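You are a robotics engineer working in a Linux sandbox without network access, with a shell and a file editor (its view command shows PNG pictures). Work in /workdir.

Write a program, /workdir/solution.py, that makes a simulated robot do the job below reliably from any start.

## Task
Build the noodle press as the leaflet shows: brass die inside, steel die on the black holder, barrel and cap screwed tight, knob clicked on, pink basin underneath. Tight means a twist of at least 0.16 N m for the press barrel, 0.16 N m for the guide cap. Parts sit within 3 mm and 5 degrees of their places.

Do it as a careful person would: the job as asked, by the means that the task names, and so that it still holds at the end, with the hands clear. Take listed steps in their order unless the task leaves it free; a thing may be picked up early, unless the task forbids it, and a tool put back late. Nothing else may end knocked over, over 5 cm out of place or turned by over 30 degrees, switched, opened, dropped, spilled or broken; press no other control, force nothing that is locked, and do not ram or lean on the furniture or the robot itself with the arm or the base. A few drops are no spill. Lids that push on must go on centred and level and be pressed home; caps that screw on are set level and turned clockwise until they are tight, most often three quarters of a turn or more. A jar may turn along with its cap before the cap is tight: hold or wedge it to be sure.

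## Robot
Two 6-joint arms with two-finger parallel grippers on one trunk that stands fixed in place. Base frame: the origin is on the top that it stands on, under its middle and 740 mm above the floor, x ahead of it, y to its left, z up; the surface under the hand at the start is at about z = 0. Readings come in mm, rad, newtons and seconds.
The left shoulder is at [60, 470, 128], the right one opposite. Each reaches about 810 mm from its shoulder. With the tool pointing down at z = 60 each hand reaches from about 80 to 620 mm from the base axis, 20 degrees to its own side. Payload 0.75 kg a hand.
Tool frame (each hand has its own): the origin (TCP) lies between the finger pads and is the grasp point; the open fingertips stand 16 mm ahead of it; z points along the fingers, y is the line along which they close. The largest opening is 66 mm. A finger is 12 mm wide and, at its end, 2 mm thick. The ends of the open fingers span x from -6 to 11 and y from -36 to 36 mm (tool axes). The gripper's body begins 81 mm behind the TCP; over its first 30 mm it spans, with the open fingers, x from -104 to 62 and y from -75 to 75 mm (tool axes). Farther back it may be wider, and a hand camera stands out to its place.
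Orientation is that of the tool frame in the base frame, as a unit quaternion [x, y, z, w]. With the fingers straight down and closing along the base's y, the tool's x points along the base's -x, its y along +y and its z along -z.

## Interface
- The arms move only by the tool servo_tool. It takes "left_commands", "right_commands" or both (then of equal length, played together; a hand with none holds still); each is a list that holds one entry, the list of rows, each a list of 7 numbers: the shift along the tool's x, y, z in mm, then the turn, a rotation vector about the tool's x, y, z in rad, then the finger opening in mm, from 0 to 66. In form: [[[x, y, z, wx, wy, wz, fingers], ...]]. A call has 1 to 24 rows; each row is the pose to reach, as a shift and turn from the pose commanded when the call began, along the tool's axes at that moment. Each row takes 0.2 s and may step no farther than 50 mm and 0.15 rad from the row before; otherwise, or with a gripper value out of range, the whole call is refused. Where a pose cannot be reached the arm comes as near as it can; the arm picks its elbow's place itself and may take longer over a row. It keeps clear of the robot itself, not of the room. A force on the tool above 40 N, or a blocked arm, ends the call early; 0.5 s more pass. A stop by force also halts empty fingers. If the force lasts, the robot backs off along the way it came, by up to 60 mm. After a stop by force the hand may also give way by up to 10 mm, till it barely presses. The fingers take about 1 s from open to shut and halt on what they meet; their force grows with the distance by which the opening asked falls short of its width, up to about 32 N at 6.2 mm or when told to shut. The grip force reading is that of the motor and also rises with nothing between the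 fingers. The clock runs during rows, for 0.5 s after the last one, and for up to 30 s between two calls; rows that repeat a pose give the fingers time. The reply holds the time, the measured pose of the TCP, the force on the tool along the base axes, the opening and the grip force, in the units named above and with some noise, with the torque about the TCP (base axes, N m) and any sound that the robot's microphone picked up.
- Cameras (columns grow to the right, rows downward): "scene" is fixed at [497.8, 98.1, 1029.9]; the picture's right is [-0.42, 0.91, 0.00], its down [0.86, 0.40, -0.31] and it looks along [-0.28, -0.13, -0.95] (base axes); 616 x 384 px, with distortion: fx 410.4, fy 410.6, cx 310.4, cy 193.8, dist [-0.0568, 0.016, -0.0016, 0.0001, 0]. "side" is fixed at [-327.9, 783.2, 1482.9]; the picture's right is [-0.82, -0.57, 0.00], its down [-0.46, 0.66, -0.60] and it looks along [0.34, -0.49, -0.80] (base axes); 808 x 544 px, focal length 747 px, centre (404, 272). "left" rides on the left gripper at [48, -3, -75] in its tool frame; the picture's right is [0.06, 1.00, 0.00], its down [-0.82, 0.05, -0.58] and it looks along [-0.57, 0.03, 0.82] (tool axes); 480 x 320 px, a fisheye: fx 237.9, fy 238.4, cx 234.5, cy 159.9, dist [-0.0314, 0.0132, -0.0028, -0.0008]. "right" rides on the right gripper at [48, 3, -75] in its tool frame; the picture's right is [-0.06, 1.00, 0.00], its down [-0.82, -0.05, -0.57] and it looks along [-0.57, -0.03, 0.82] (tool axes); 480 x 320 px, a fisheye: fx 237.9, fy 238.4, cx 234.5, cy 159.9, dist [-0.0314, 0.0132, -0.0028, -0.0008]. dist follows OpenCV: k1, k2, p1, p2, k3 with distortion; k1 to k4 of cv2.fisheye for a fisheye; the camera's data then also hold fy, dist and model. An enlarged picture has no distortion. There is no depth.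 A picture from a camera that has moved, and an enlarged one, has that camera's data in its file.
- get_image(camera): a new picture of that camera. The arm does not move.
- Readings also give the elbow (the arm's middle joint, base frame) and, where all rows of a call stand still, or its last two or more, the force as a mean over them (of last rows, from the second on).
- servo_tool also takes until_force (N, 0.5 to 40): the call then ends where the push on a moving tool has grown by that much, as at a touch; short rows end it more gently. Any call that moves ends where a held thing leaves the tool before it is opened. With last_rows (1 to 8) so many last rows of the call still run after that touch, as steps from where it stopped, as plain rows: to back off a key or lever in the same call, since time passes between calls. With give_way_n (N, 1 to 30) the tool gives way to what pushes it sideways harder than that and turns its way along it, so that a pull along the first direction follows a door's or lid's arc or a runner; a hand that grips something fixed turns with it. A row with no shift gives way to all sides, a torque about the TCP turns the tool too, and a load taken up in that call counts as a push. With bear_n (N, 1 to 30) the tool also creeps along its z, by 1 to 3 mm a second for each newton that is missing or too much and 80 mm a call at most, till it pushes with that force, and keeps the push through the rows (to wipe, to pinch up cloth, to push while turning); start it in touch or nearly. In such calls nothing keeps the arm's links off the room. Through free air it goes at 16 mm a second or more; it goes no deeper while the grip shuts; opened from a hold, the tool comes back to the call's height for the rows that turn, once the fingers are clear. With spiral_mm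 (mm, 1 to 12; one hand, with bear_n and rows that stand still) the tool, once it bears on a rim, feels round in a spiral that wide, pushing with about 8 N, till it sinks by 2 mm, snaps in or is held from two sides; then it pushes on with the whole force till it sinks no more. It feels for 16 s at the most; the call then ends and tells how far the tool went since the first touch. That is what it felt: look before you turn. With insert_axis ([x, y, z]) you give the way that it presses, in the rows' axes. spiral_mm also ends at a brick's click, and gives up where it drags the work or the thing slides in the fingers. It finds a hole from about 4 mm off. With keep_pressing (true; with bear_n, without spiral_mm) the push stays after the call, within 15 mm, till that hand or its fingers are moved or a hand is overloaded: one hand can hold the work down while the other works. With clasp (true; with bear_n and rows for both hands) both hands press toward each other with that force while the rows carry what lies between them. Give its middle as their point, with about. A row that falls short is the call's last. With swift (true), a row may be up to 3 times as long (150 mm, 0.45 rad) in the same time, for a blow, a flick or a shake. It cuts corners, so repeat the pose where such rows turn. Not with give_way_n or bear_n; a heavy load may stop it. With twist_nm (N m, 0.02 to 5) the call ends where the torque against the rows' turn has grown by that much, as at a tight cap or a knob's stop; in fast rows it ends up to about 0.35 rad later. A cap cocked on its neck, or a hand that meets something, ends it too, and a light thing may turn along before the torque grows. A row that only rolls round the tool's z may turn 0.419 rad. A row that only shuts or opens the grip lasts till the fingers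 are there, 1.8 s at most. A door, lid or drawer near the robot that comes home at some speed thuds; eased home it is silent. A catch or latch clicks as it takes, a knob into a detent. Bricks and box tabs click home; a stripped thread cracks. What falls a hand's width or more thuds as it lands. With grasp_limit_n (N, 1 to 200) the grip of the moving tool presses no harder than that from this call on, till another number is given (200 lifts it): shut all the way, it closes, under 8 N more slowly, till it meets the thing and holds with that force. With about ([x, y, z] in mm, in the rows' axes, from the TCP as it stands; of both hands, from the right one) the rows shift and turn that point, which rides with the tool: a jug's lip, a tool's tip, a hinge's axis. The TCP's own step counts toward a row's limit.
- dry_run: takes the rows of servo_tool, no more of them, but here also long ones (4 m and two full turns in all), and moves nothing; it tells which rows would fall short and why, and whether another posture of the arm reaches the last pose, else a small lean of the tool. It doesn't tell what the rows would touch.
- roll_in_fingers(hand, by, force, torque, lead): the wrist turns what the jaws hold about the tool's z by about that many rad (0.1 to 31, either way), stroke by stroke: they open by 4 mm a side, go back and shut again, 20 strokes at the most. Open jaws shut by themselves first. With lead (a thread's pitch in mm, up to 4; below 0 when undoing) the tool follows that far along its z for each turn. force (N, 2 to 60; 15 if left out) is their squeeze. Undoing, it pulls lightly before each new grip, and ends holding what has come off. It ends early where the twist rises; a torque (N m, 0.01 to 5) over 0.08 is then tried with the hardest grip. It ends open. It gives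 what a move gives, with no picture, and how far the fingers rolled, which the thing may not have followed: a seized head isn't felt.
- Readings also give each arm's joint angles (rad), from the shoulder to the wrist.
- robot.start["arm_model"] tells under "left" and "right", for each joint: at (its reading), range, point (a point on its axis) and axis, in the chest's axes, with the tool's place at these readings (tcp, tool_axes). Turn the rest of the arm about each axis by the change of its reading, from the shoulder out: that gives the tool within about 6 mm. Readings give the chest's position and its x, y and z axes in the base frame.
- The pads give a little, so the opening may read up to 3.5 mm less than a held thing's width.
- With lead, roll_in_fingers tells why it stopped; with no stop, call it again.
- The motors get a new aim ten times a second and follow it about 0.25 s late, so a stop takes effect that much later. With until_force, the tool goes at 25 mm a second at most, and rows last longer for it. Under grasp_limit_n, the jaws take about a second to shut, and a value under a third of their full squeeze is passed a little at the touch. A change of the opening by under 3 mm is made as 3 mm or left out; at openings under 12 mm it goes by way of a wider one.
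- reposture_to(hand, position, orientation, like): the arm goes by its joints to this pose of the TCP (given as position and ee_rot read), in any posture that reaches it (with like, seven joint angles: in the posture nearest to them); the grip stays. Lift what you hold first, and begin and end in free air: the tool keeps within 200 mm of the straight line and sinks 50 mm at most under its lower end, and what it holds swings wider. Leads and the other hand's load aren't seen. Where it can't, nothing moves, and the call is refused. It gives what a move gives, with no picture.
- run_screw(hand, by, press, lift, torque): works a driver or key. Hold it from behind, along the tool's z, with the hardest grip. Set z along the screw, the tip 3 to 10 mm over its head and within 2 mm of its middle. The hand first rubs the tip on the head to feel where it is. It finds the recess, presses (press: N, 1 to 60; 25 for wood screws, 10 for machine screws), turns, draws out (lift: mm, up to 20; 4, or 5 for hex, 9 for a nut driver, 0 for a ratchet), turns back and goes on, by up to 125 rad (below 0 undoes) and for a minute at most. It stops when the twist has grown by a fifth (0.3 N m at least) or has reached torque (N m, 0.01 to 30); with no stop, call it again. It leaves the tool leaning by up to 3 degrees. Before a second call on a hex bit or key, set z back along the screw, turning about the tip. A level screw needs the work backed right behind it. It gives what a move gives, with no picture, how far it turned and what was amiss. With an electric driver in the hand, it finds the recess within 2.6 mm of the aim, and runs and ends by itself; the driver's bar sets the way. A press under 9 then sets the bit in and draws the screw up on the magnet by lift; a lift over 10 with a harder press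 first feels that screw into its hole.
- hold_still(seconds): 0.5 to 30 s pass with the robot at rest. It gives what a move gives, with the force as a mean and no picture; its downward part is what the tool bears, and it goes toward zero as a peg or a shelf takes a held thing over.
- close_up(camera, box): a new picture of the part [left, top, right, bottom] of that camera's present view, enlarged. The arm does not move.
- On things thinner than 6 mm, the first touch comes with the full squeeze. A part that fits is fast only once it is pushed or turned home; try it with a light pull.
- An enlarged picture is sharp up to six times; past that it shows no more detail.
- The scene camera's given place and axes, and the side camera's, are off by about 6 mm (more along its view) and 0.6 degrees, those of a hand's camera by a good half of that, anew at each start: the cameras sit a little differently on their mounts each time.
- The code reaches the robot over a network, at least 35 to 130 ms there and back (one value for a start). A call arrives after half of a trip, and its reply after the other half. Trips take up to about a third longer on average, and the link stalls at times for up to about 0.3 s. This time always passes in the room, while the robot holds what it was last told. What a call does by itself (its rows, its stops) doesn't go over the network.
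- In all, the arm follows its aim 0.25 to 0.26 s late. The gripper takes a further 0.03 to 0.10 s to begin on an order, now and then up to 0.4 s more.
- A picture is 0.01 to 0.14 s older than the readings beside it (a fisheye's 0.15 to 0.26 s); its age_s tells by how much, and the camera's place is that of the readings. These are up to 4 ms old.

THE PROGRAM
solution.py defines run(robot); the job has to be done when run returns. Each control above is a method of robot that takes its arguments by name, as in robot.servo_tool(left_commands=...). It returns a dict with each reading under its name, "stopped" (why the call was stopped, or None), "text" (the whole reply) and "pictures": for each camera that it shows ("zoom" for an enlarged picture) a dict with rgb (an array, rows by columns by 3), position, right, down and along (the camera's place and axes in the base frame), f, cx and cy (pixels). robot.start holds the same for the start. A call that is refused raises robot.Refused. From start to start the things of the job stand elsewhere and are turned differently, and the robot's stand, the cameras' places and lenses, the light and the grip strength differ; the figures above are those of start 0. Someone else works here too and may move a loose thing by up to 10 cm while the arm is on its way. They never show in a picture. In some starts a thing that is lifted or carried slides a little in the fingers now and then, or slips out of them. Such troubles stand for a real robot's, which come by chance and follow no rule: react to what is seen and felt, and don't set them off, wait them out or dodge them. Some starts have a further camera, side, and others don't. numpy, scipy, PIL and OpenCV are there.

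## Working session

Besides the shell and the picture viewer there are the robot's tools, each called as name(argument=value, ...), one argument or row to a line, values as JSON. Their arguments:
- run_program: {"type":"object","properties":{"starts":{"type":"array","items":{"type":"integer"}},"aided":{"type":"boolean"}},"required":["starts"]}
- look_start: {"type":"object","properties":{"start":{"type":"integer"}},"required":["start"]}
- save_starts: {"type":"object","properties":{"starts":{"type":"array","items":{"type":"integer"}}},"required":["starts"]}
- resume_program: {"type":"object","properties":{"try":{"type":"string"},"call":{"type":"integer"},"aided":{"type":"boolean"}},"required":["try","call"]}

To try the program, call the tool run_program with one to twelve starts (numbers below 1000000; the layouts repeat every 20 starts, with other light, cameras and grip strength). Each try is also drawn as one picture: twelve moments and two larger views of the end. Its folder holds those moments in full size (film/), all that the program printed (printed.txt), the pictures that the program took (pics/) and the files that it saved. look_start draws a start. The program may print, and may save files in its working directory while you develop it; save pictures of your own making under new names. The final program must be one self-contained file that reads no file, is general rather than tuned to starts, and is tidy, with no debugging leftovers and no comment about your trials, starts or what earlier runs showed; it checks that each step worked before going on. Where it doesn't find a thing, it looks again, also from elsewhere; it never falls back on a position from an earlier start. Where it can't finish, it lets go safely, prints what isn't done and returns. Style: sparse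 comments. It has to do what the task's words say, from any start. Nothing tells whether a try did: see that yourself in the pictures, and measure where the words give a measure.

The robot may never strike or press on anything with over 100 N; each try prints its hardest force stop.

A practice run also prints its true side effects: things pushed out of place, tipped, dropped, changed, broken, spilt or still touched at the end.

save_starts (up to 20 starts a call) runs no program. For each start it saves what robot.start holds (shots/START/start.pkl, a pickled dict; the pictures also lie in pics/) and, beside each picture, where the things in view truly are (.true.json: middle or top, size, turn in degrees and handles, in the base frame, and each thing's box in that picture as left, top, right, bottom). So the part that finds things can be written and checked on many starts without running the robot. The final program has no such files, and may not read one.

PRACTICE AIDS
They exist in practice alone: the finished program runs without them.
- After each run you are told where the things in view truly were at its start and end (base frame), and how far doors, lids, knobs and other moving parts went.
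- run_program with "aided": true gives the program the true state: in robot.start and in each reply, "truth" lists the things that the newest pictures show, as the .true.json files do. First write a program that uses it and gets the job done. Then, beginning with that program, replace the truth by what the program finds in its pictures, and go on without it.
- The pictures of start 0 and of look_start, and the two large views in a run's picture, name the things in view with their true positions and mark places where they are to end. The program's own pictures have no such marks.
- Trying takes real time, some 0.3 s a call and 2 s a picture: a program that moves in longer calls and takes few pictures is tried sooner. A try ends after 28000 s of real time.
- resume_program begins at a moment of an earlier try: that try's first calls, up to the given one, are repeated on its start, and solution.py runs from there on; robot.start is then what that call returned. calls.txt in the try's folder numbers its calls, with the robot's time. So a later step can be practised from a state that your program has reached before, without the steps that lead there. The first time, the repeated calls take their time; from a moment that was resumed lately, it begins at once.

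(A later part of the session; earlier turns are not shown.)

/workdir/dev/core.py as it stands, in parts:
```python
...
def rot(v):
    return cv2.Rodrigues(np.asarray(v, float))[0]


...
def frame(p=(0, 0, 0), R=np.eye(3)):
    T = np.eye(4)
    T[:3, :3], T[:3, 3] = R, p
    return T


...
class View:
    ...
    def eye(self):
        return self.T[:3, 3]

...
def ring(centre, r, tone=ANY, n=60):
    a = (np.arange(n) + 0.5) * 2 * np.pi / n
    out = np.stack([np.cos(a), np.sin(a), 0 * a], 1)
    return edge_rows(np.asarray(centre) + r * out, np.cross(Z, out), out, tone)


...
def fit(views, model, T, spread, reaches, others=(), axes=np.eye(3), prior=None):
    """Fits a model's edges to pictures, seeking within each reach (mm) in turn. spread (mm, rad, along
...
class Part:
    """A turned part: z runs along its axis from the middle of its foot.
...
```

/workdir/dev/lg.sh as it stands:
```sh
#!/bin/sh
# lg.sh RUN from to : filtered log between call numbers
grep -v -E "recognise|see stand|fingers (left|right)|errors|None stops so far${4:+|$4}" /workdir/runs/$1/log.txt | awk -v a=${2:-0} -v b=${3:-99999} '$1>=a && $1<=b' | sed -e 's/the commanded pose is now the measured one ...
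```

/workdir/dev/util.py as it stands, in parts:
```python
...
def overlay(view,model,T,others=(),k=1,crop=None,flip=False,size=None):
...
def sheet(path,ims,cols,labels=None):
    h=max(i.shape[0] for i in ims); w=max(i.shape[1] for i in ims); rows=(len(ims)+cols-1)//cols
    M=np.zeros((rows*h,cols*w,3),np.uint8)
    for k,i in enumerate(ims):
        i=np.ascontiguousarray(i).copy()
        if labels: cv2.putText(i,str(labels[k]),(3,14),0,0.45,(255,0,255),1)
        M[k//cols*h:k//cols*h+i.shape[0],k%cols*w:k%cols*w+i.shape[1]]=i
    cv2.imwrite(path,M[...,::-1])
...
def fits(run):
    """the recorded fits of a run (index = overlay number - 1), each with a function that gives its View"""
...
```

run_program(
  starts=[105,120,122,124,126,128,130,132],
  aided=true,
)

```text
start 105: the program ran to its end; ended at 416 s after 336 calls; force stops 0; side effects: np barrel is still touched; picture: runs/040_start105/film.png
truly, at the start (base frame, mm): noodle basin middle [1.0, 266.0, 24.0], turned -147.0 degrees; fine die middle [173.0, -392.0, 8.0], turned -178.0 degrees; coarse die middle [107.0, -188.0, 8.0], turned 178.0 degrees; press plunger middle [350.0, -274.0, 63.0], turned -6.0 degrees; press barrel middle [300.0, 342.0, 27.0], turned 145.0 degrees; guide cap middle [217.0, -282.0, 11.0], turned 105.0 degrees; wooden knob middle [126.0, -314.0, 18.0], turned -72.0 degrees; leaflet middle [479.0, 91.0, 133.0], turned -90.0 degrees
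truly, at the end (base frame, mm): noodle basin middle [214.0, 8.0, 28.0], turned -78.0 degrees; fine die middle [217.0, 9.0, 96.0], turned 100.0 degrees; coarse die middle [252.0, -97.0, 21.0], turned 120.0 degrees; press plunger middle [350.0, -274.0, 63.0], turned -6.0 degrees; press barrel middle [179.0, 386.0, 27.0], turned -29.0 degrees; guide cap middle [217.0, -282.0, 11.0], turned 105.0 degrees; wooden knob middle [126.0, -314.0, 18.0], turned -72.0 degrees
173 the brass die is not seen in the fingers
180 the brass die slipped out of the fingers (injected at [ 193. -383.   65.])
247 the barrel slipped out of the fingers (injected at [236.  55. 180.])
269 the left arm was stopped: out of reach
280 the left arm was stopped: out of reach
290 the left arm was stopped: out of reach
301 the left arm was stopped: out of reach
312 the left arm was stopped: out of reach
322 the left arm was stopped: out of reach
333 the left arm was stopped: out of reach
Stopped: the left arm was stopped: out of reach
Not done: barrel, plunger, cap, knob

start 120: the program ran to its end; ended at 1831 s after 1553 calls; force stops 0; side effects: none; picture: runs/040_start120/film.png
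truly, at the start (base frame, mm): noodle basin middle [194.0, 246.0, 24.0], turned -32.0 degrees; fine die middle [108.0, -89.0, 8.0], turned -36.0 degrees; coarse die middle [309.0, -384.0, 8.0], turned 93.0 degrees; press plunger middle [37.0, -164.0, 63.0], turned 88.0 degrees; press barrel middle [363.0, 224.0, 27.0], turned 172.0 degrees; guide cap middle [256.0, -160.0, 11.0], turned 75.0 degrees; wooden knob middle [528.0, -245.0, 18.0], turned 95.0 degrees; leaflet middle [561.0, 34.0, 133.0], turned -95.0 degrees
truly, at the end (base frame, mm): 
80 the basin slipped out of the fingers (injected at [227. 141. 122.])
150 the basin doesn't sit right
200 the basin doesn't sit right
249 the basin doesn't sit right
296 the basin doesn't sit right
352 the steel die slipped out of the fingers (injected at [359. -46.  42.])
465 not found: steel die
575 not found: steel die
686 not found: steel die
746 the brass die is not where it should be
962 the cap slipped out of the fingers (injected at [314. -16. 246.])
1123 the cap is caught on its way down
1172 the cap is caught on its way down
1340 the cap is caught on its way down
1387 the cap is caught on its way down
1434 the cap is caught on its way down
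1490 the cap is not seen in the fingers
1540 the cap is caught on its way down
Stopped: the cap is caught on its way down
Not done: cap, knob

start 122: the program ran to its end; ended at 728 s after 530 calls; force stops 0; side effects: none; picture: runs/040_start122/film.png
truly, at the start (base frame, mm): noodle basin middle [166.0, 277.0, 24.0], turned 54.0 degrees; fine die middle [237.0, -256.0, 8.0], turned -46.0 degrees; coarse die middle [195.0, -329.0, 8.0], turned 96.0 degrees; press plunger middle [395.0, -408.0, 63.0], turned -138.0 degrees; press barrel middle [355.0, 160.0, 27.0], turned -172.0 degrees; guide cap middle [361.0, -208.0, 11.0], turned -104.0 degrees; wooden knob middle [186.0, -160.0, 18.0], turned 131.0 degrees; leaflet middle [531.0, 10.0, 133.0], turned -90.0 degrees
truly, at the end (base frame, mm): noodle basin middle [267.0, 10.0, 28.0], turned 68.0 degrees; coarse die middle [303.0, -98.0, 21.0], turned 120.0 degrees; press plunger middle [267.0, 10.0, 166.0], turned -36.0 degrees; press barrel middle [267.0, 10.0, 128.0], turned 89.0 degrees; guide cap middle [267.0, 10.0, 168.0], turned -103.0 degrees; wooden knob middle [267.0, 10.0, 230.0], turned 130.0 degrees
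221 the barrel slipped out of the fingers (injected at [273.   8. 229.])
411 the cap slipped out of the fingers (injected at [270.  11. 246.])
505 the knob slipped out of the fingers (injected at [271.  10. 251.])
The press is built.

start 124: the program ran to its end; ended at 914 s after 514 calls; force stops 0; side effects: none; picture: runs/040_start124/film.png
truly, at the start (base frame, mm): noodle basin middle [314.0, 367.0, 24.0], turned 6.0 degrees; fine die middle [516.0, -264.0, 8.0], turned 95.0 degrees; coarse die middle [365.0, -159.0, 8.0], turned -118.0 degrees; press plunger middle [212.0, -371.0, 63.0], turned 83.0 degrees; press barrel middle [205.0, 166.0, 27.0], turned -1.0 degrees; guide cap middle [368.0, -259.0, 11.0], turned -41.0 degrees; wooden knob middle [146.0, -261.0, 18.0], turned -63.0 degrees; leaflet middle [573.0, -4.0, 133.0], turned -93.0 degrees
truly, at the end (base frame, mm): noodle basin middle [316.0, 12.0, 28.0], turned -26.0 degrees; fine die middle [469.0, -168.0, 17.0], turned 107.0 degrees; coarse die middle [353.0, -98.0, 21.0], turned -87.0 degrees; press plunger middle [212.0, -371.0, 63.0], turned 83.0 degrees; press barrel middle [205.0, 166.0, 27.0], turned -1.0 degrees; guide cap middle [368.0, -259.0, 11.0], turned -41.0 degrees; wooden knob middle [146.0, -261.0, 18.0], turned -63.0 degrees
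125 the steel die is not where it should be
154 the steel die slipped out of the fingers (injected at [ 349. -101.   30.])
180 the brass die slipped out of the fingers (injected at [ 433. -121.  294.])
230 not found: brass die
277 not found: brass die
325 not found: brass die
373 not found: brass die
420 not found: brass die
467 not found: brass die
514 not found: brass die
Stopped: not found: brass die
Not done: brass die, barrel, plunger, cap, knob

start 126: the program ran to its end; ended at 888 s after 690 calls; force stops 0; side effects: none; picture: runs/040_start126/film.png
truly, at the start (base frame, mm): noodle basin middle [226.0, 213.0, 24.0], turned 59.0 degrees; fine die middle [570.0, -356.0, 8.0], turned -123.0 degrees; coarse die middle [419.0, -193.0, 8.0], turned 26.0 degrees; press plunger middle [105.0, -122.0, 63.0], turned 72.0 degrees; press barrel middle [424.0, 185.0, 27.0], turned 96.0 degrees; guide cap middle [370.0, -308.0, 11.0], turned 167.0 degrees; wooden knob middle [379.0, -432.0, 18.0], turned -27.0 degrees; leaflet middle [610.0, -42.0, 133.0], turned -87.0 degrees
truly, at the end (base frame, mm): noodle basin middle [367.0, 10.0, 28.0], turned 47.0 degrees; fine die middle [366.0, 10.0, 96.0], turned -100.0 degrees; coarse die middle [402.0, -97.0, 21.0], turned 80.0 degrees; press plunger middle [368.0, 11.0, 166.0], turned -76.0 degrees; press barrel middle [367.0, 10.0, 128.0], turned 46.0 degrees; guide cap middle [367.0, 10.0, 168.0], turned -100.0 degrees; wooden knob middle [368.0, 11.0, 230.0], turned 131.0 degrees
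81 the basin slipped out of the fingers (injected at [349. 126.  41.])
141 the basin doesn't sit right
415 the plunger slipped out of the fingers (injected at [191. -71. 152.])
641 the knob slipped out of the fingers (injected at [ 464. -251.  178.])
The press is built.

start 128: the program ran to its end; ended at 1441 s after 1136 calls; force stops 0; side effects: none; picture: runs/040_start128/film.png
truly, at the start (base frame, mm): noodle basin middle [174.0, 69.0, 24.0], turned 169.0 degrees; fine die middle [236.0, -198.0, 8.0], turned 80.0 degrees; coarse die middle [402.0, -275.0, 8.0], turned -23.0 degrees; press plunger middle [511.0, -259.0, 63.0], turned -11.0 degrees; press barrel middle [387.0, 205.0, 27.0], turned 139.0 degrees; guide cap middle [389.0, -184.0, 11.0], turned 20.0 degrees; wooden knob middle [620.0, -215.0, 18.0], turned 138.0 degrees; leaflet middle [625.0, 109.0, 133.0], turned -88.0 degrees
truly, at the end (base frame, mm): noodle basin middle [368.0, 10.0, 28.0], turned -139.0 degrees; fine die middle [366.0, 10.0, 96.0], turned 80.0 degrees; coarse die middle [401.0, -99.0, 21.0], turned 21.0 degrees; press plunger middle [504.0, 44.0, 14.0], turned -11.0 degrees; press barrel middle [367.0, 10.0, 128.0], turned -8.0 degrees; guide cap middle [389.0, -184.0, 11.0], turned 20.0 degrees; wooden knob middle [620.0, -215.0, 18.0], turned 138.0 degrees
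75 the basin slipped out of the fingers (injected at [281.  87.  48.])
156 the steel die slipped out of the fingers (injected at [409. -99.  32.])
218 the barrel slipped out of the fingers
357 the barrel doesn't screw down
430 the plunger slipped out of the fingers (injected at [436. -54. 258.])
541 not found: plunger
638 not found: plunger
740 not found: plunger
838 not found: plunger
936 not found: plunger
1035 not found: plunger
1136 not found: plunger
Stopped: not found: plunger
Not done: plunger, cap, knob

start 130: the program ran to its end; ended at 414 s after 311 calls; force stops 0; side effects: none; picture: runs/040_start130/film.png
truly, at the start (base frame, mm): noodle basin middle [103.0, 213.0, 24.0], turned -13.0 degrees; fine die middle [254.0, -162.0, 8.0], turned -7.0 degrees; coarse die middle [362.0, -215.0, 8.0], turned -155.0 degrees; press plunger middle [329.0, -297.0, 63.0], turned 49.0 degrees; press barrel middle [302.0, 331.0, 27.0], turned -160.0 degrees; guide cap middle [173.0, -222.0, 11.0], turned 142.0 degrees; wooden knob middle [227.0, -350.0, 18.0], turned 125.0 degrees; leaflet middle [481.0, 60.0, 133.0], turned -90.0 degrees
truly, at the end (base frame, mm): noodle basin middle [218.0, 59.0, 28.0], turned 6.0 degrees; fine die middle [217.0, 59.0, 96.0], turned 71.0 degrees; coarse die middle [251.0, -48.0, 21.0], turned -151.0 degrees; press plunger middle [238.0, -17.0, 17.0], turned -73.0 degrees; press barrel middle [217.0, 60.0, 128.0], turned 39.0 degrees; guide cap middle [173.0, -222.0, 11.0], turned 142.0 degrees; wooden knob middle [227.0, -350.0, 18.0], turned 125.0 degrees
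132 the steel die slipped out of the fingers (injected at [252. -50.  31.])
289 the plunger slipped out of the fingers (injected at [254. -16. 281.])
305 no way to bring the plunger to its place
306 no way to bring the plunger to its place
307 no way to bring the plunger to its place
308 no way to bring the plunger to its place
309 no way to bring the plunger to its place
310 no way to bring the plunger to its place
311 no way to bring the plunger to its place
Stopped: no way to bring the plunger to its place
Not done: plunger, cap, knob

start 132: the program ran to its end; ended at 794 s after 582 calls; force stops 0; side effects: none; picture: runs/040_start132/film.png
truly, at the start (base frame, mm): noodle basin middle [153.0, 157.0, 24.0], turned -6.0 degrees; fine die middle [236.0, -210.0, 8.0], turned -85.0 degrees; coarse die middle [229.0, -345.0, 8.0], turned 179.0 degrees; press plunger middle [383.0, -193.0, 63.0], turned -115.0 degrees; press barrel middle [378.0, 204.0, 27.0], turned 43.0 degrees; guide cap middle [402.0, -370.0, 11.0], turned 2.0 degrees; wooden knob middle [166.0, -208.0, 18.0], turned -165.0 degrees; leaflet middle [565.0, 8.0, 133.0], turned -91.0 degrees
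truly, at the end (base frame, mm): noodle basin middle [318.0, 12.0, 28.0], turned 13.0 degrees; fine die middle [317.0, 10.0, 96.0], turned -11.0 degrees; coarse die middle [352.0, -98.0, 21.0], turned -120.0 degrees; press plunger middle [317.0, 10.0, 166.0], turned -76.0 degrees; press barrel middle [317.0, 10.0, 128.0], turned 145.0 degrees; guide cap middle [317.0, 10.0, 168.0], turned 63.0 degrees; wooden knob middle [317.0, 10.0, 230.0], turned 154.0 degrees
176 the brass die slipped out of the fingers (injected at [317.   8. 118.])
201 the barrel slipped out of the fingers (injected at [385.  91. 181.])
484 the knob slipped out of the fingers (injected at [317.   9. 251.])
The press is built.
```

```bash
cd /workdir && W=230 sh dev/lg.sh 040_start105 160 184 "sight"; W=250 sh dev/lg.sh 040_start105 245 336 "sight|TRUTH" | head -30
```

```text
160 measure knob 0.97 [ 0.89 -0.79 -1.96] [-0.1  -0.33 -0.  ] #89
163 measure brass die 0.94 [ 0.26 -0.02  0.28] [-0.01 -0.06 -0.  ] #90
166 measure brass die 0.90 [-0.02 -0.16  0.81] [-0.04  0.1  -0.  ] #91
167 gripped 40.60 33.00 [-0.43 -0.96 -1.36]
170 measure brass die 0.43 [-0.01  0.05  0.08] [ 0.07 -1.12  0.01] #92
171 measure brass die 0.38 [ 0.03  0.11 -0.03] [ 1.01 -1.7   0.01] #93
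171 TROUBLE the brass die is not seen in the fingers
172 TRUTH {'name': 'fine die', 'centre': [172.0, -392.0, 57.0], 'yaw': -178.0, 'tilt': 0, 'foot_top_z': [49.0, 65.0]}
174 measure brass die 0.43 [0.02 0.06 0.07] [ 0.13 -1.88  0.01] #94
175 measure brass die 0.41 [ 0.02  0.02 -0.03] [-1.38 -1.26  0.01] #95
178 TROUBLE the brass die slipped out of the fingers (injected at [ 193. -383.   65.])
179 TRUTH {'name': 'fine die', 'centre': [174.0, -401.0, 8.0], 'yaw': -178.0, 'tilt': 0, 'foot_top_z': [0.0, 15.0]}
245 TROUBLE the barrel slipped out of the fingers (injected at [236.  55. 180.])
260 PLAN barrel left 40.00 79
263 measure barrel 0.83 [ 0.07  0.16 -0.53] [-0.21  0.27 -0.15] #141
266 measure barrel 0.90 [-0.11 -0.21 -0.28] [ 0.08 -0.11  0.02] #142
267   >> None left hand out of reach, approached as far as the arm can: row 4 (row 4: the arm would meet the robot's body; short by 4.0 mm and 0.0 rad)
267 TROUBLE the left arm was stopped: out of reach
270 PLAN barrel left 45.00 79
274 measure barrel 0.72 [-1.18 -0.34 -0.6 ] [ 0.08 -0.1  -0.01] #143
277 measure barrel 0.73 [ 0.14  0.01 -0.32] [ 0.13 -0.16  0.11] #144
278   >> None left hand out of reach, approached as far as the arm can: row 4 (row 4: the arm would meet the robot's body; short by 13.0 mm and 0.0 rad)
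278 TROUBLE the left arm was stopped: out of reach
281 PLAN barrel left 55.00 79
284 measure barrel 0.77 [-0.07 -0.1  -0.62] [-0.1   0.11 -0.22] #145
287 measure barrel 0.70 [ 0.31  0.23 -0.09] [-0.13  0.16 -0.03] #146
288   >> None left hand out of reach, approached as far as the arm can: row 4 (row 4: the arm would meet the robot's body; short by 6.0 mm and 0.0 rad)
288 TROUBLE the left arm was stopped: out of reach
291 PLAN barrel left 40.00 79
295 measure barrel 0.85 [ 0.52  0.29 -0.  ] [ 0.13 -0.14  0.31] #147
298 measure barrel 0.89 [ 0.13 -0.14 -0.53] [ 0.1  -0.12  0.  ] #148
299   >> None left hand out of reach, approached as far as the arm can: row 4 (row 4: the arm would meet the robot's body; short by 6.0 mm and 0.0 rad)
299 TROUBLE the left arm was stopped: out of reach
302 PLAN barrel left 55.00 79
306 measure barrel 0.73 [-0.91 -0.08 -0.85] [-0.05  0.06  0.04] #149
309 measure barrel 0.72 [ 0.02 -0.16 -0.1 ] [-0.15  0.22  0.22] #150
310   >> None left hand out of reach, approached as far as the arm can: row 5 (row 5: the arm would meet the robot's body; short by 13.0 mm and 0.0 rad)
310 TROUBLE the left arm was stopped: out of reach
313 PLAN barrel left 45.00 79
316 measure barrel 0.70 [-0.1   0.21 -0.65] [ 0.09 -0.14 -0.23] #151
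319 measure barrel 0.70 [-0.03 -0.44 -0.5 ] [ 0.13 -0.16  0.16] #152
320   >> None left hand out of reach, approached as far as the arm can: row 4 (row 4: the arm would meet the robot's body; short by 13.0 mm and 0.0 rad)
```

View /workdir/runs/040_start105/film.png

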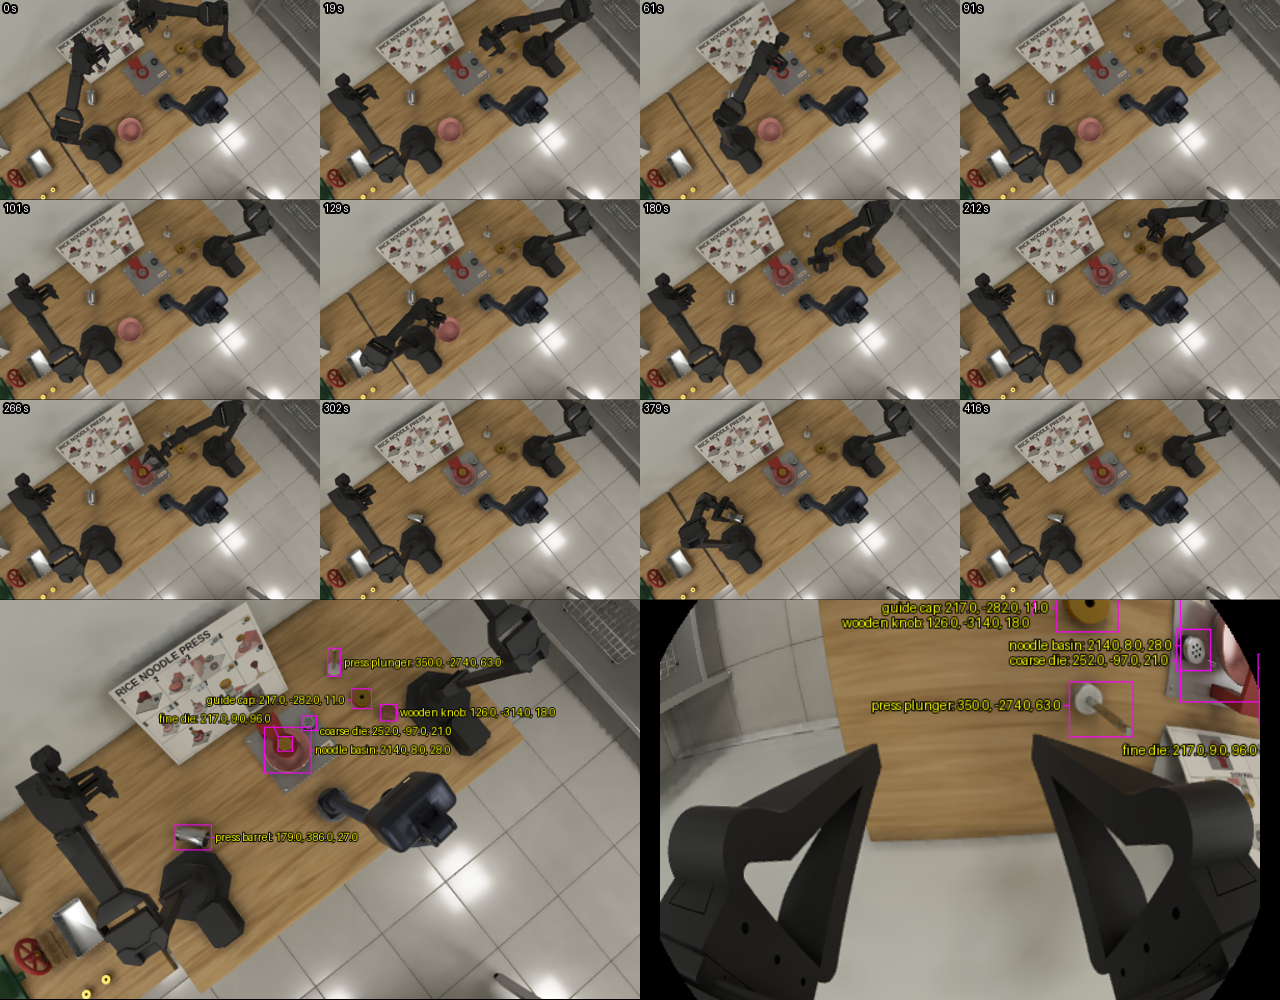

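```bash
cd /workdir && W=170 sh dev/lg.sh 040_start120 78 204 "sight" | grep -v "measure basin 0.9" | head -40; W=170 sh dev/lg.sh 040_start120 346 380 "sight"; grep -E "TRUTH" runs/040_start120/log.txt | cut -c1-140 | sed -n '7,30p'
```

```text
78 TROUBLE the basin slipped out of the fingers (injected at [227. 141. 122.])
79 TRUTH {'name': 'noodle basin', 'centre': [224.0, 181.0, 26.0], 'yaw': -38.0, 'tilt': 3, 'foot_top_z': [-2.0, 54.0]}
85 PLAN basin left 17.00 31
91 measure basin 1.00 [-0.13 -0.41  0.26] [-2.89 -0.08  0.  ] #64
97 gripped 3.00 30.10 [ 0.33 -0.27  0.03]
100 measure basin 0.75 [-3.9   1.32 -3.09] [-0.41 -1.79  0.01] #66
109 measure basin 0.89 [ 0.55 -0.14 -0.55] [-0.63 -0.19  0.  ] #70
109 off [-13.83   0.62   0.28] 0.22
116 measure basin 0.88 [-0.03 -0.28 -0.34] [-0.24 -0.01 -0.  ] #72
116 off [-0.09 -0.04 -1.3 ] 0.19
120 GATE 3 False [-1.12 -1.88 -1.81] 1.19 [-4.2, 3.4, -0.7]
123 off [-1.44 -2.12 -1.99] 1.49
128 measure basin 0.84 [ 0.86 -0.43 -0.61] [-0.48 -1.05  0.  ] #78
128 off [ 1.27 -0.81 -0.79] 0.95
134 measure basin 0.77 [ 0.67 -1.29  0.41] [1.68 0.15 0.  ] #80
134 off [ 1.37 -0.34  0.02] 1.87
138 measure basin 0.78 [0.09 0.08 0.24] [ 0.05 -0.17 -0.  ] #82
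138 off [ 0.6  -0.91 -0.74] 0.54
144 inspect basin [ 1.16  2.12 -0.1 ] 0.26
148 inspect basin [ 0.29  2.53 -0.39] 0.19
148 TROUBLE the basin doesn't sit right
149 TRUTH {'name': 'noodle basin', 'centre': [317.0, 62.0, 28.0], 'yaw': -34.0, 'tilt': 0, 'foot_top_z': [4.0, 51.0]}
149 PLAN basin left 17.00 31
152 measure basin 0.84 [-0.59 -0.02 -0.06] [-0.04  0.25 -0.  ] #87
155 measure basin 0.83 [-0.12 -0.07  0.15] [-0.09  0.08 -0.  ] #88
158 measure basin 0.85 [-0.05 -0.18  0.04] [0.01 0.04 0.  ] #89
161 gripped 3.20 30.10 [ 0.45 -0.39  0.03]
164 measure basin 0.61 [ 0.09 -0.72 -0.25] [ 0.6  -2.42 -0.01] #90
165 measure basin 0.76 [-1.23 -1.27 -4.07] [ 1.99 -0.69 -0.  ] #91
168 measure basin 0.77 [ 0.1  -0.11 -0.18] [0.04 0.03 0.  ] #93
168 off [-1.26  3.41  0.1 ] 2.39
173 measure basin 0.79 [-0.1   0.12 -0.31] [ 0.35 -0.15  0.  ] #95
173 off [-0.27  0.79 -3.52] 0.72
178 measure basin 0.76 [0.17 0.16 0.29] [ 0.14 -0.29 -0.  ] #97
178 off [ 0.03  0.56 -0.72] 0.68
182 measure basin 0.80 [-0.15  0.08  0.33] [-0.42  0.26 -0.  ] #99
182 GATE 3 False [-0.25 -1.53 -1.4 ] 0.28 [-3.2, 2.9, -1.0]
185 measure basin 0.80 [-0.01 -0.07 -0.05] [-0.03  0.02 -0.  ] #101
185 off [-0.32 -1.61 -1.43] 0.31
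189 measure basin 0.75 [-0.22  0.06  0.12] [-0.4   0.25 -0.  ] #103
348 measure steel die 0.97 [-0.04  0.07  0.09] [-0.05  0.16 -0.  ] #166
350 TROUBLE the steel die slipped out of the fingers (injected at [359. -46.  42.])
351 TRUTH {'name': 'coarse die', 'centre': [370.0, -88.0, 10.0], 'yaw': 154.0, 'tilt': 12, 'foot_top_z': [-3.0, 23.0]}
358 measure steel die 0.35 [-1.8  -2.36 -6.19] [ 1.57 -1.27  0.  ] #168
358 inspect steel die [-1.83 -2.4  -6.19] 2.01
351 TRUTH {'name': 'coarse die', 'centre': [370.0, -88.0, 10.0], 'yaw': 154.0, 'tilt': 12, 'foot_top_z': [-3.0, 23.0]}
464 TRUTH {'name': 'coarse die', 'centre': [370.0, -88.0, 10.0], 'yaw': 154.0, 'tilt': 12, 'foot_top_z': [-3.0, 23.0]}
574 TRUTH {'name': 'coarse die', 'centre': [370.0, -88.0, 10.0], 'yaw': 154.0, 'tilt': 12, 'foot_top_z': [-3.0, 23.0]}
685 TRUTH {'name': 'coarse die', 'centre': [370.0, -88.0, 10.0], 'yaw': 154.0, 'tilt': 12, 'foot_top_z': [-3.0, 23.0]}
740 TRUTH {'name': 'coarse die', 'centre': [351.0, -49.0, 21.0], 'yaw': 170.0, 'tilt': 0, 'foot_top_z': [13.0, 28.0]}
745 TRUTH {'name': 'fine die', 'centre': [178.0, -35.0, 8.0], 'yaw': -30.0, 'tilt': 0, 'foot_top_z': [0.0, 15.0]}
793 TRUTH {'name': 'fine die', 'centre': [317.0, 59.0, 96.0], 'yaw': -50.0, 'tilt': 0, 'foot_top_z': [88.0, 103.0]}
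895 TRUTH {'name': 'press barrel', 'centre': [317.0, 60.0, 128.0], 'yaw': 40.0, 'tilt': 0, 'foot_top_z': [86.0, 171.0]}
944 TRUTH {'name': 'press plunger', 'centre': [317.0, 59.0, 166.0], 'yaw': 8.0, 'tilt': 0, 'foot_top_z': [103.0, 228.0]}
961 TRUTH {'name': 'guide cap', 'centre': [277.0, -71.0, 15.0], 'yaw': 96.0, 'tilt': 180, 'foot_top_z': [4.0, 25.0]}
1122 TRUTH {'name': 'guide cap', 'centre': [315.0, 54.0, 181.0], 'yaw': 74.0, 'tilt': 180, 'foot_top_z': [171.0, 192.0]}
1171 TRUTH {'name': 'guide cap', 'centre': [317.0, 58.0, 222.0], 'yaw': 100.0, 'tilt': 178, 'foot_top_z': [210.0, 234.0]}
1339 TRUTH {'name': 'guide cap', 'centre': [314.0, 55.0, 181.0], 'yaw': 68.0, 'tilt': 180, 'foot_top_z': [171.0, 192.0]}
1386 TRUTH {'name': 'guide cap', 'centre': [317.0, 58.0, 222.0], 'yaw': 89.0, 'tilt': 177, 'foot_top_z': [210.0, 234.0]}
1433 TRUTH {'name': 'guide cap', 'centre': [314.0, 54.0, 239.0], 'yaw': 50.0, 'tilt': 178, 'foot_top_z': [227.0, 250.0]}
1489 TRUTH {'name': 'guide cap', 'centre': [316.0, 55.0, 232.0], 'yaw': 79.0, 'tilt': 134, 'foot_top_z': [203.0, 260.0]}
1539 TRUTH {'name': 'guide cap', 'centre': [316.0, 58.0, 222.0], 'yaw': -81.0, 'tilt': 178, 'foot_top_z': [210.0, 234.0]}
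```

```bash
cd /workdir && cat dev/ov.py; python dev/ov.py runs/040_start105 400 91 92 94
```

```text
# ov.py RUN width n1 n2 a-b ... : sheet of overlays
from util import *
d=sys.argv[1]; w=int(sys.argv[2]); ns=[]
for a in sys.argv[3:]:
    ns+=list(range(int(a.split('-')[0]),int(a.split('-')[-1])+1))
ims=[cv2.imread(f'{d}/o{n:04d}.jpg')[...,::-1] for n in ns]
sheet('v/a.png',[cv2.resize(i,(w*i.shape[1]//max(i.shape[:2]),w*i.shape[0]//max(i.shape[:2])),interpolation=cv2.INTER_AREA) for i in ims],max(1,min(len(ims),1300//w)),ns)
```

View /workdir/v/a.png

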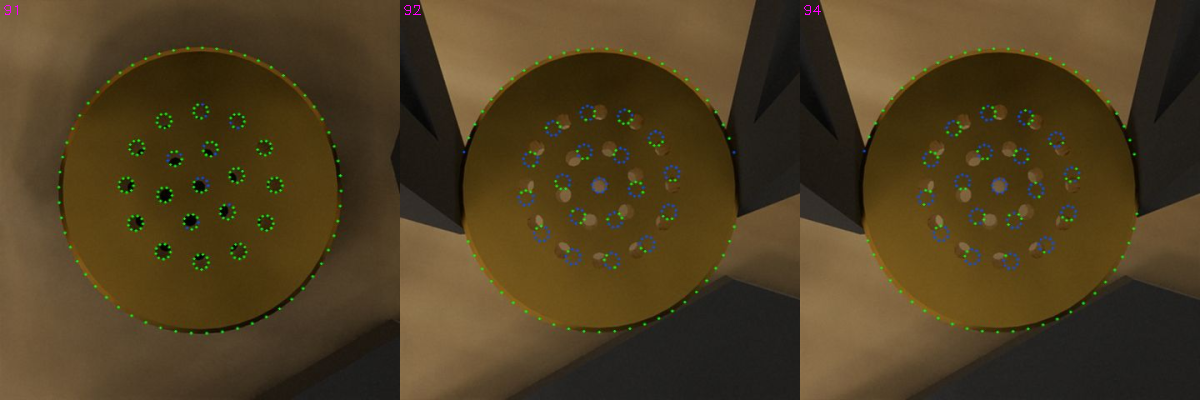

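```bash
cd /workdir && awk '$1>=958 && $1<=1075' runs/040_start120/log.txt | grep -E "recognise cap|measure cap|PLAN|SHIFT|gripped" | cut -c1-110 | head -40;  awk '$1>=686 && $1<=712' runs/040_start120/log.txt | grep -E "recognise|measure|PLAN|SHIFT|gripped" | cut -c1-110 | head -24
```

```text
958 measure cap 0.95 [ 0.01 -0.81 -0.38] [ 0.24 -0.2  -0.  ] #807
966 recognise cap 0 0.48 [281.7  -68.23  14.62] #808
966 recognise cap 180 0.68 [281.33 -67.75  14.76] #809
966 recognise cap 90 0.29 [281.91 -70.13  32.96] #810
969 recognise cap 0 0.56 [281.23 -66.59  17.58] #811
969 recognise cap 180 0.58 [280.92 -67.33  16.97] #812
969 recognise cap 90 0.26 [276.33 -80.6   30.91] #813
972 recognise cap 0 0.61 [285.36 -63.27  10.71] #814
972 recognise cap 180 0.61 [284.71 -63.96  10.97] #815
972 recognise cap 90 0.28 [271.96 -78.11  29.06] #816
975 recognise cap 0 0.62 [280.71 -66.88  15.25] #817
975 recognise cap 180 0.59 [280.36 -67.53  15.35] #818
975 recognise cap 90 0.19 [270.03 -90.44  30.37] #819
975 PLAN cap right 30.00 41
978 measure cap 0.64 [-0.07  0.03  1.4 ] [-0.02 -0.9   0.01] #820
981 measure cap 0.66 [-0.36  0.09 -0.13] [-0.63  0.05 -0.  ] #821
984 measure cap 0.61 [-0.22  2.96 -2.69] [ 0.05 -0.05  0.  ] #822
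986 gripped 57.80 29.80 [-0.92  0.31 -0.38]
989 measure cap 0.66 [ 0.05 -1.18  0.52] [-0.58 -0.17 -0.  ] #823
993 measure cap 0.64 [-0.04 -0.12 -0.09] [0.32 0.12 0.  ] #825
994 measure cap 0.68 [-0.11 -0.11 -0.05] [ 0.25 -0.05  0.  ] #826
999 measure cap 0.67 [ 0.06  0.16 -0.11] [0.14 0.11 0.  ] #828
1006 measure cap 0.68 [-0.02 -0.07  0.05] [-0.01  0.11 -0.  ] #830
1010 measure cap 0.68 [-0.   -0.01  0.03] [-0.1  -0.09 -0.  ] #832
1018 measure cap 0.68 [0.28 0.44 0.36] [-0.81 -0.64  0.01] #834
1024 measure cap 0.74 [ 0.08 -0.16  0.04] [-0.1  -0.12  0.  ] #836
1028 measure cap 0.70 [-0.06  0.27 -0.18] [-1.05  0.01 -0.01] #838
1032 measure cap 0.67 [ 0.34 -0.26  0.45] [-0.99  1.09  0.  ] #840
1035 measure cap 0.72 [ 0.02 -0.02  0.01] [ 0.03  0.03 -0.  ] #842
1040 measure cap 0.74 [0.14 0.23 0.1 ] [ 0.03  0.02 -0.  ] #844
1044 measure cap 0.81 [-0.08  0.08 -0.04] [-0.85  0.15 -0.  ] #846
1048 measure cap 0.80 [0.13 0.28 0.19] [-0.8   0.38 -0.  ] #848
1051 measure cap 0.76 [-0.01 -0.18  0.06] [-0.3  -0.01 -0.  ] #850
1056 measure cap 0.78 [-0.08 -0.11 -0.1 ] [ 0.33 -0.05 -0.  ] #852
1060 measure cap 0.77 [0.1  0.14 0.1 ] [-0.73  0.28  0.  ] #854
1064 measure cap 0.66 [0.02 0.19 0.18] [-1.54  0.32 -0.01] #856
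1065 measure cap 0.65 [0.01 0.29 0.25] [-1.52  0.23 -0.01] #857
1068 measure cap 0.65 [-0.  0.  0.] [-0.03 -0.01 -0.  ] #859
1069 measure cap 0.69 [-0.05  0.06 -0.  ] [ 0.01 -0.13  0.  ] #860
687 recognise steel die 0 0.00 [314.  251.    7.5] #697
687 recognise steel die 180 0.00 [314.  251.    7.5] #698
687 recognise steel die 90 0.00 [314. 251.  21.] #699
688 recognise steel die 0 0.13 [250.03 -59.85  10.81] #700
688 recognise steel die 180 0.11 [249.66 -59.01  13.62] #701
688 recognise steel die 90 0.16 [248.03 -68.59  26.35] #702
689 recognise steel die 0 0.04 [251.49  96.5   14.04] #703
689 recognise steel die 180 0.05 [243.31  94.77  12.01] #704
689 recognise steel die 90 0.00 [257.42  73.65  25.2 ] #705
690 recognise steel die 0 0.32 [378.2 -83.5   5.7] #706
690 recognise steel die 180 0.21 [366.15 -88.97   7.88] #707
690 recognise steel die 90 0.24 [368.79 -90.1   20.1 ] #708
693 recognise steel die 0 0.36 [375.52 -86.38   7.36] #709
693 recognise steel die 180 0.26 [379.53 -92.13   7.47] #710
693 recognise steel die 90 0.24 [381.62 -86.54  21.01] #711
694 recognise steel die 0 0.00 [330.35 127.11  11.59] #712
694 recognise steel die 180 0.00 [296.79 105.22  11.53] #713
694 recognise steel die 90 0.00 [296.25 114.77  25.02] #714
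695 recognise steel die 0 0.17 [356.71 -45.19  11.58] #715
695 recognise steel die 180 0.22 [357.78 -45.04  11.55] #716
695 recognise steel die 90 0.18 [355.05 -42.46  25.02] #717
696 recognise steel die 0 0.00 [276.74  67.83  11.5 ] #718
696 recognise steel die 180 0.00 [275.84  70.6   11.54] #719
696 recognise steel die 90 0.00 [269.29  74.46  25.  ] #720
```

```bash
cd /workdir && python dev/ov.py runs/040_start120 320 808 809 811 812 817 818 820 823 706 709 807 822
```

```text
(no output)
```

View /workdir/v/a.png

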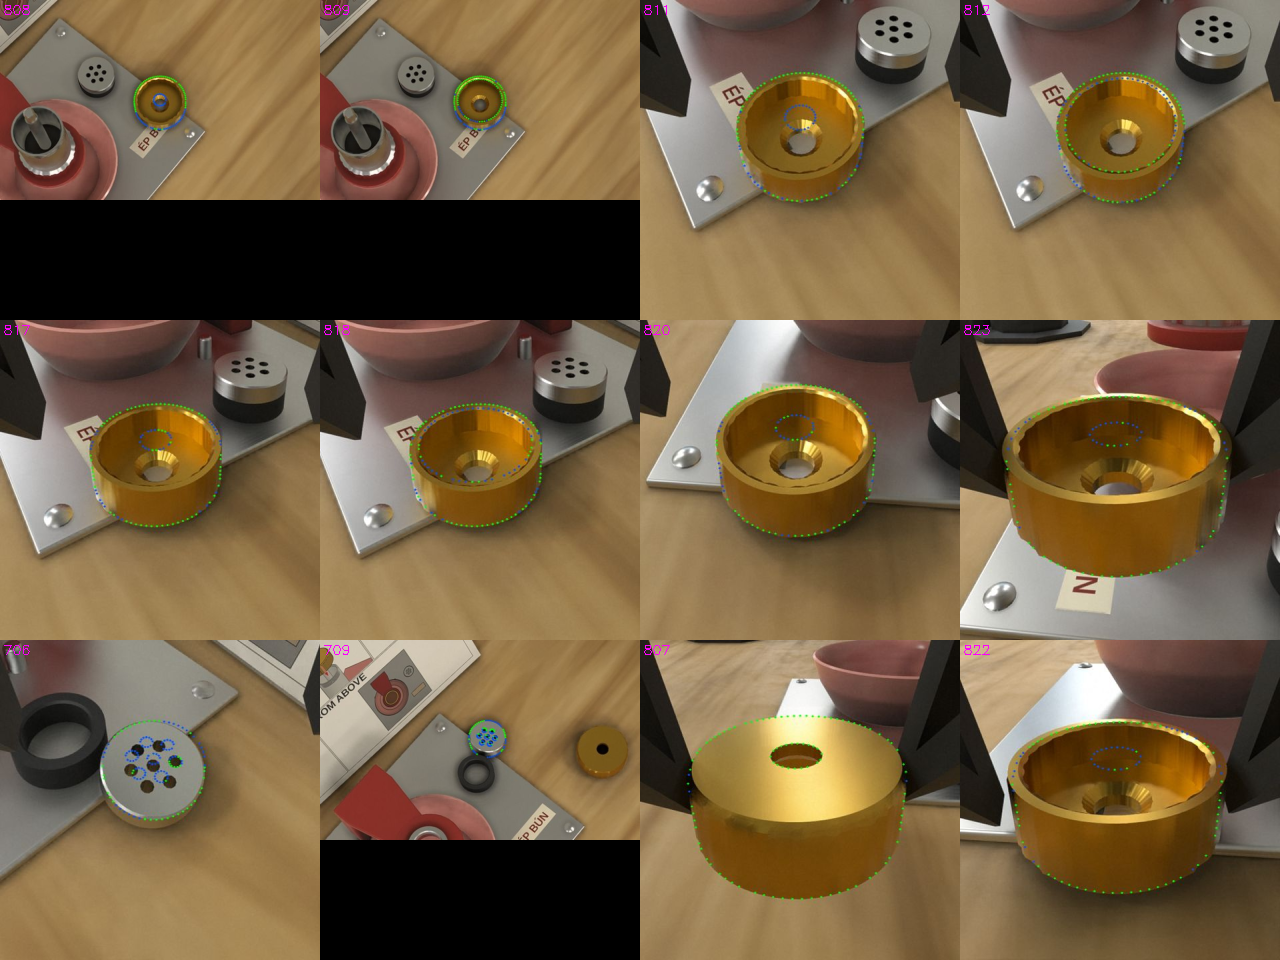

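```bash
cd /workdir && cat dev/util.py dev/q5.py; grep TRUTH runs/040_start124/log.txt | tail -1;  W=170 sh dev/lg.sh 040_start128 216 400 "sight|measure" | cut -c1-150
```

```text
import sys,glob,pickle,json; sys.path.insert(0,'/workdir/dev')
from core import *
np.set_printoptions(suppress=True,linewidth=200,precision=2)
def overlay(view,model,T,others=(),k=1,crop=None,flip=False,size=None):
    E=visible_edges(view,model,T,others); im=view.rgb
    if crop:
        c=view.project(carry(T,model.middle)); h=crop*view.scale(carry(T,model.middle)); k=size/(2*h); o=c-h
        im=cv2.warpAffine(im,np.array([[k,0,-o[0]*k],[0,k,-o[1]*k]]),(size,size),flags=cv2.INTER_CUBIC)
    else: o=np.zeros(2)-.5+.5/k; im=cv2.resize(im,None,fx=k,fy=k,interpolation=cv2.INTER_CUBIC)
    im=np.ascontiguousarray(im)
    if len(E):
        sc=view.scale(carry(T,model.middle))
        P,uv,n,off,f=seek_edges(view,E,T,max(2,.8*sc))
        for u,g,ok in zip(uv,off,f):
            cv2.circle(im,tuple(int(round(x*8)) for x in (u-o)*k),8,(0,255,0) if ((ok>0)&(abs(g)<max(.9,.3*sc))).any() else (0,80,255),-1,cv2.LINE_AA,3)
    return im[::-1,::-1] if flip else im
def sheet(path,ims,cols,labels=None):
    h=max(i.shape[0] for i in ims); w=max(i.shape[1] for i in ims); rows=(len(ims)+cols-1)//cols
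    M=np.zeros((rows*h,cols*w,3),np.uint8)
    for k,i in enumerate(ims):
        i=np.ascontiguousarray(i).copy()
        if labels: cv2.putText(i,str(labels[k]),(3,14),0,0.45,(255,0,255),1)
        M[k//cols*h:k//cols*h+i.shape[0],k%cols*w:k%cols*w+i.shape[1]]=i
    cv2.imwrite(path,M[...,::-1])
def loadpic(path):
    d=json.load(open(path+'.json')); d={k:(np.array(v) if isinstance(v,list) else v) for k,v in d.items()}
    d['rgb']=cv2.imread(path+'.png')[...,::-1].copy(); return d
class Replay:
    """plays back a recorded run"""
    class Refused(Exception): pass
    def __init__(s,d):
        s.d=d; s.log=pickle.load(open(d+'/calls.pkl','rb')); s.files=sorted(glob.glob(d+'/pics/*.png'),key=lambda f:(int(f.split('/')[-1].split('_')[0]),f)); s.n=0
        s.start=s.log[0][2]
        for k,p in s.start['pictures'].items(): p['rgb']=cv2.imread(f'{d}/pics/000_{k}.png')[...,::-1].copy()
        s.files=[f for f in s.files if '/000_' not in f]; i=0
        for name,kw,r in s.log[1:]:
            if isinstance(r,dict):
                for k,p in r['pictures'].items(): p['file']=s.files[i]; i+=1
    def reply(s,n):
        r=s.log[n][2]
        if isinstance(r,str): raise s.Refused(r)
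        return {**r,'pictures':{k:{**p,'rgb':cv2.imread(p['file'])[...,::-1].copy()} for k,p in r['pictures'].items()}}
    def __getattr__(s,name):
        def call(**kw):
            s.n+=1
            if s.n>=len(s.log) or s.log[s.n][0]!=name: raise SystemExit(f'replay ends at {s.n} {name}')
            return s.reply(s.n)
        return call

def fits(run):
    """the recorded fits of a run (index = overlay number - 1), each with a function that gives its View"""
    d='/workdir/runs/'+run; F=pickle.load(open(d+'/fits.pkl','rb')); R=Replay(d)
    pics=[p for _,_,r in R.log if isinstance(r,dict) for p in r['pictures'].values() if 'file' in p]
    for f in F:
        def view(f=f):
            file=f['pic'].get('file') or [p['file'] for p in pics if all(np.array_equal(p[k],f['pic'][k]) for k in ('position','along','cx','cy','f'))][-1]
            return View({**f['pic'],'rgb':cv2.imread(file)[...,::-1].copy()},f['T'],f['tool'],Fingers(f['width']).shape(f['tool']) if f['tool'] is not None else ())
        f['view']=view
    return F
# coordinate descent on a part's shape
from util import *
from multiprocessing import Pool
name=sys.argv[1]
def barrel(x):
    class P(Barrel):
        pieces=([(x['rt'],85),(x['r1'],74),(x['r1'],x['z1'])],(0,)),([(x['r1'],x['z1']),(x['rc'],x['z2']),(x['rc'],0)],(0,1,2))
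        def marks(s,eye): return [ring(85*Z,x['bore'])] if eye[2]>85 else [ring(0*Z,x['fb'])] if eye[2]<0 else []
    return P()
def cap(x):
    class P(Cap):
        pieces=([(x['rt'],21),(x['r'],x['z1']),(x['r'],x['z2']),(x['rb'],0)],()),
        hole=x['hole']
    return P()
def knob(x):
    class P(Knob):
        pieces=(([(x['r0'],36),(x['r1'],34.5),(x['r2'],32.6),(x['r'],30.3),(x['r'],21.8),(x['r3'],19.3),(x['n'],x['z'])],()),([(x['n'],x['z']),(x['n'],0)],()))
    return P()
make,x={'barrel':(barrel,dict(rt=24.7,r1=24.7,z1=19.3,rc=28.6,z2=17.4,bore=22.8,fb=22)),'cap':(cap,dict(rt=27.9,r=29,z1=18,z2=1.5,rb=28.5,hole=6.95)),'knob':(knob,dict(r0=15.5,r1=20.2,r2=22.1,r=23,r3=21.6,n=13,z=14))}[name]
D=[]; p0=make(x)
for run in ('035_start78','035_start63','035_start61','035_start69','035_start47','035_start52'):
    F=[f for f in fits(run) if f['name']==name and f['kind']=='measure' and f['args'][1]>.55]
    table_=[f for f in F if p0.lowest(f['pose'])<8][-2:]; held=[f for f in F if f['held'] and p0.lowest(f['pose'])>60][1:2]; seated=[f for f in F if not f['held'] and p0.lowest(f['pose'])>60][:1]
    for f in table_+held+seated: D.append((f['view'](),f['pose'],any(f is t for t in table_)))
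def score(x):
    p=make(x); r=[fit([v],p,U,[2,2,3,.015,.015,.015],[1.7,1,.6]) for v,U,_ in D]
    z=np.mean([p.lowest(a.pose) for a,d in zip(r,D) if d[2]]); s=np.mean([a.share for a in r])
    return s-0.004*(z+.6)**2,s,z
with Pool(2) as Q:
    best=score(x); print(len(D),best)
    for step in (.5,.25,.15):
        for k in x:
            C=[{**x,k:round(x[k]+d,2)} for d in (-step,step)]
            for c,s in zip(C,Q.map(score,C)):
                if s[0]>best[0]+.001: best,x=s,c
        print(np.array(best),x,flush=True)
513 TRUTH {'name': 'fine die', 'centre': [469.0, -168.0, 17.0], 'yaw': 107.0, 'tilt': 47, 'foot_top_z': [-9.0, 43.0]}
216 TROUBLE the barrel slipped out of the fingers
217 TRUTH {'name': 'press barrel', 'centre': [385.0, 210.0, 28.0], 'yaw': 146.0, 'tilt': 93, 'foot_top_z': [-3.0, 58.0]}
224 PLAN barrel left 75.00 76
235 gripped 48.30 32.80 [ 0.6  -0.42 -1.14]
247 off [0.59 0.24 2.8 ] 0.30
251 GATE 11 False [2.51 0.58 1.91] 1.00 [-2.1, 0.9, -2.2]
257 inspect barrel [3.08 1.49 2.04] 1.12
257 strokes left 10.00 -330.00 -500.00 -360.00
268 straddle [0.58 3.41 1.12] [-2.4, 4.5, -2.0]
274 stroke 0.00 50.20 -499.50 0.17 [-14.6, 16.5, -1.9] None
280 back [-1.01 -1.24 -0.32]
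284 stroke 0.39 48.50 -499.99 0.16 [-13.4, 18.0, -0.4] None
290 back [-0.14 -0.47 -5.18]
294 stroke 0.86 49.80 -500.10 0.12 [-13.2, 16.4, -0.3] None
300 back [-1.44  1.48  2.25]
307 stroke 1.33 49.80 -499.96 0.18 [-12.6, 16.8, 0.2] None
313 back [ 1.38 -0.84 -1.65]
317 stroke 1.80 48.30 -499.93 0.14 [-12.8, 16.4, 0.8] None
323 back [ 0.75  0.68 -2.47]
326 stroke 2.28 49.80 -499.93 0.15 [-12.3, 15.7, 0.0] None
332 back [ 0.99 -0.14 -4.04]
336 stroke 2.75 49.80 -499.46 0.67 [-13.8, 12.6, -0.8] None
342 back [ 0.89  0.09 -4.92]
346 tighten 0.79
351 back [ 0.18 -0.35 -2.52]
355 screwed True 3.25 3.23 0.50
355 TROUBLE the barrel doesn't screw down
356 TRUTH {'name': 'press barrel', 'centre': [367.0, 10.0, 128.0], 'yaw': -8.0, 'tilt': 0, 'foot_top_z': [86.0, 171.0]}
357 PLAN barrel right 40.00 76
371 gripped 49.40 32.80 [-0.62  0.15 -0.75]
383 inspect barrel [-0.28 -0.94 -5.74] 0.46
383 strokes left 10.00 -330.00 -500.00 -360.00
393 straddle [-0.69  0.58 -3.19] [-5.0, 6.7, -4.1]
398 tighten 0.81
```

```bash
cd /workdir && cat > /tmp/q6.py <<'EOF'
import sys; sys.path.insert(0,'dev')
from util import *
F=fits('040_start120'); ims=[]
flip=frame(21*Z,rot(np.pi*X))
def cap(r):
    class P(Cap):
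        pieces=([(27.9, 21), (29, 18), (29, 2), (28.5, 0)], (3,)),
        def marks(s,eye): return Part.marks(s,eye) if eye[2]>0 else [ring(0*Z,r)]
    return P()
for n in (811,817,820,821,823,828):
    f=F[n-1]; v=f['view'](); row=[]
    for r in (25.5,26,26.3,26.6,27):
        s=fit([v],cap(r),f['pose']@flip,[2,2,3,.03,.03,.03],[3,1.7,1,.6]); row.append(round(s.share,2))
    print(n,row); p=cap(26.3); s=fit([v],p,f['pose']@flip,[2,2,3,.03,.03,.03],[3,1.7,1,.6]); ims.append(overlay(v,p,s.pose,crop=36,size=420,flip=True))
sheet('v/a.png',ims,3)
EOF
python /tmp/q6.py
```

```text
811 [0.55, 0.77, 0.66, 0.6, 0.52]
817 [0.56, 0.71, 0.64, 0.64, 0.53]
820 [0.7, 0.8, 0.75, 0.63, 0.55]
821 [0.74, 0.79, 0.72, 0.6, 0.59]
823 [0.81, 0.73, 0.64, 0.59, 0.59]
828 [0.81, 0.7, 0.65, 0.66, 0.59]
```

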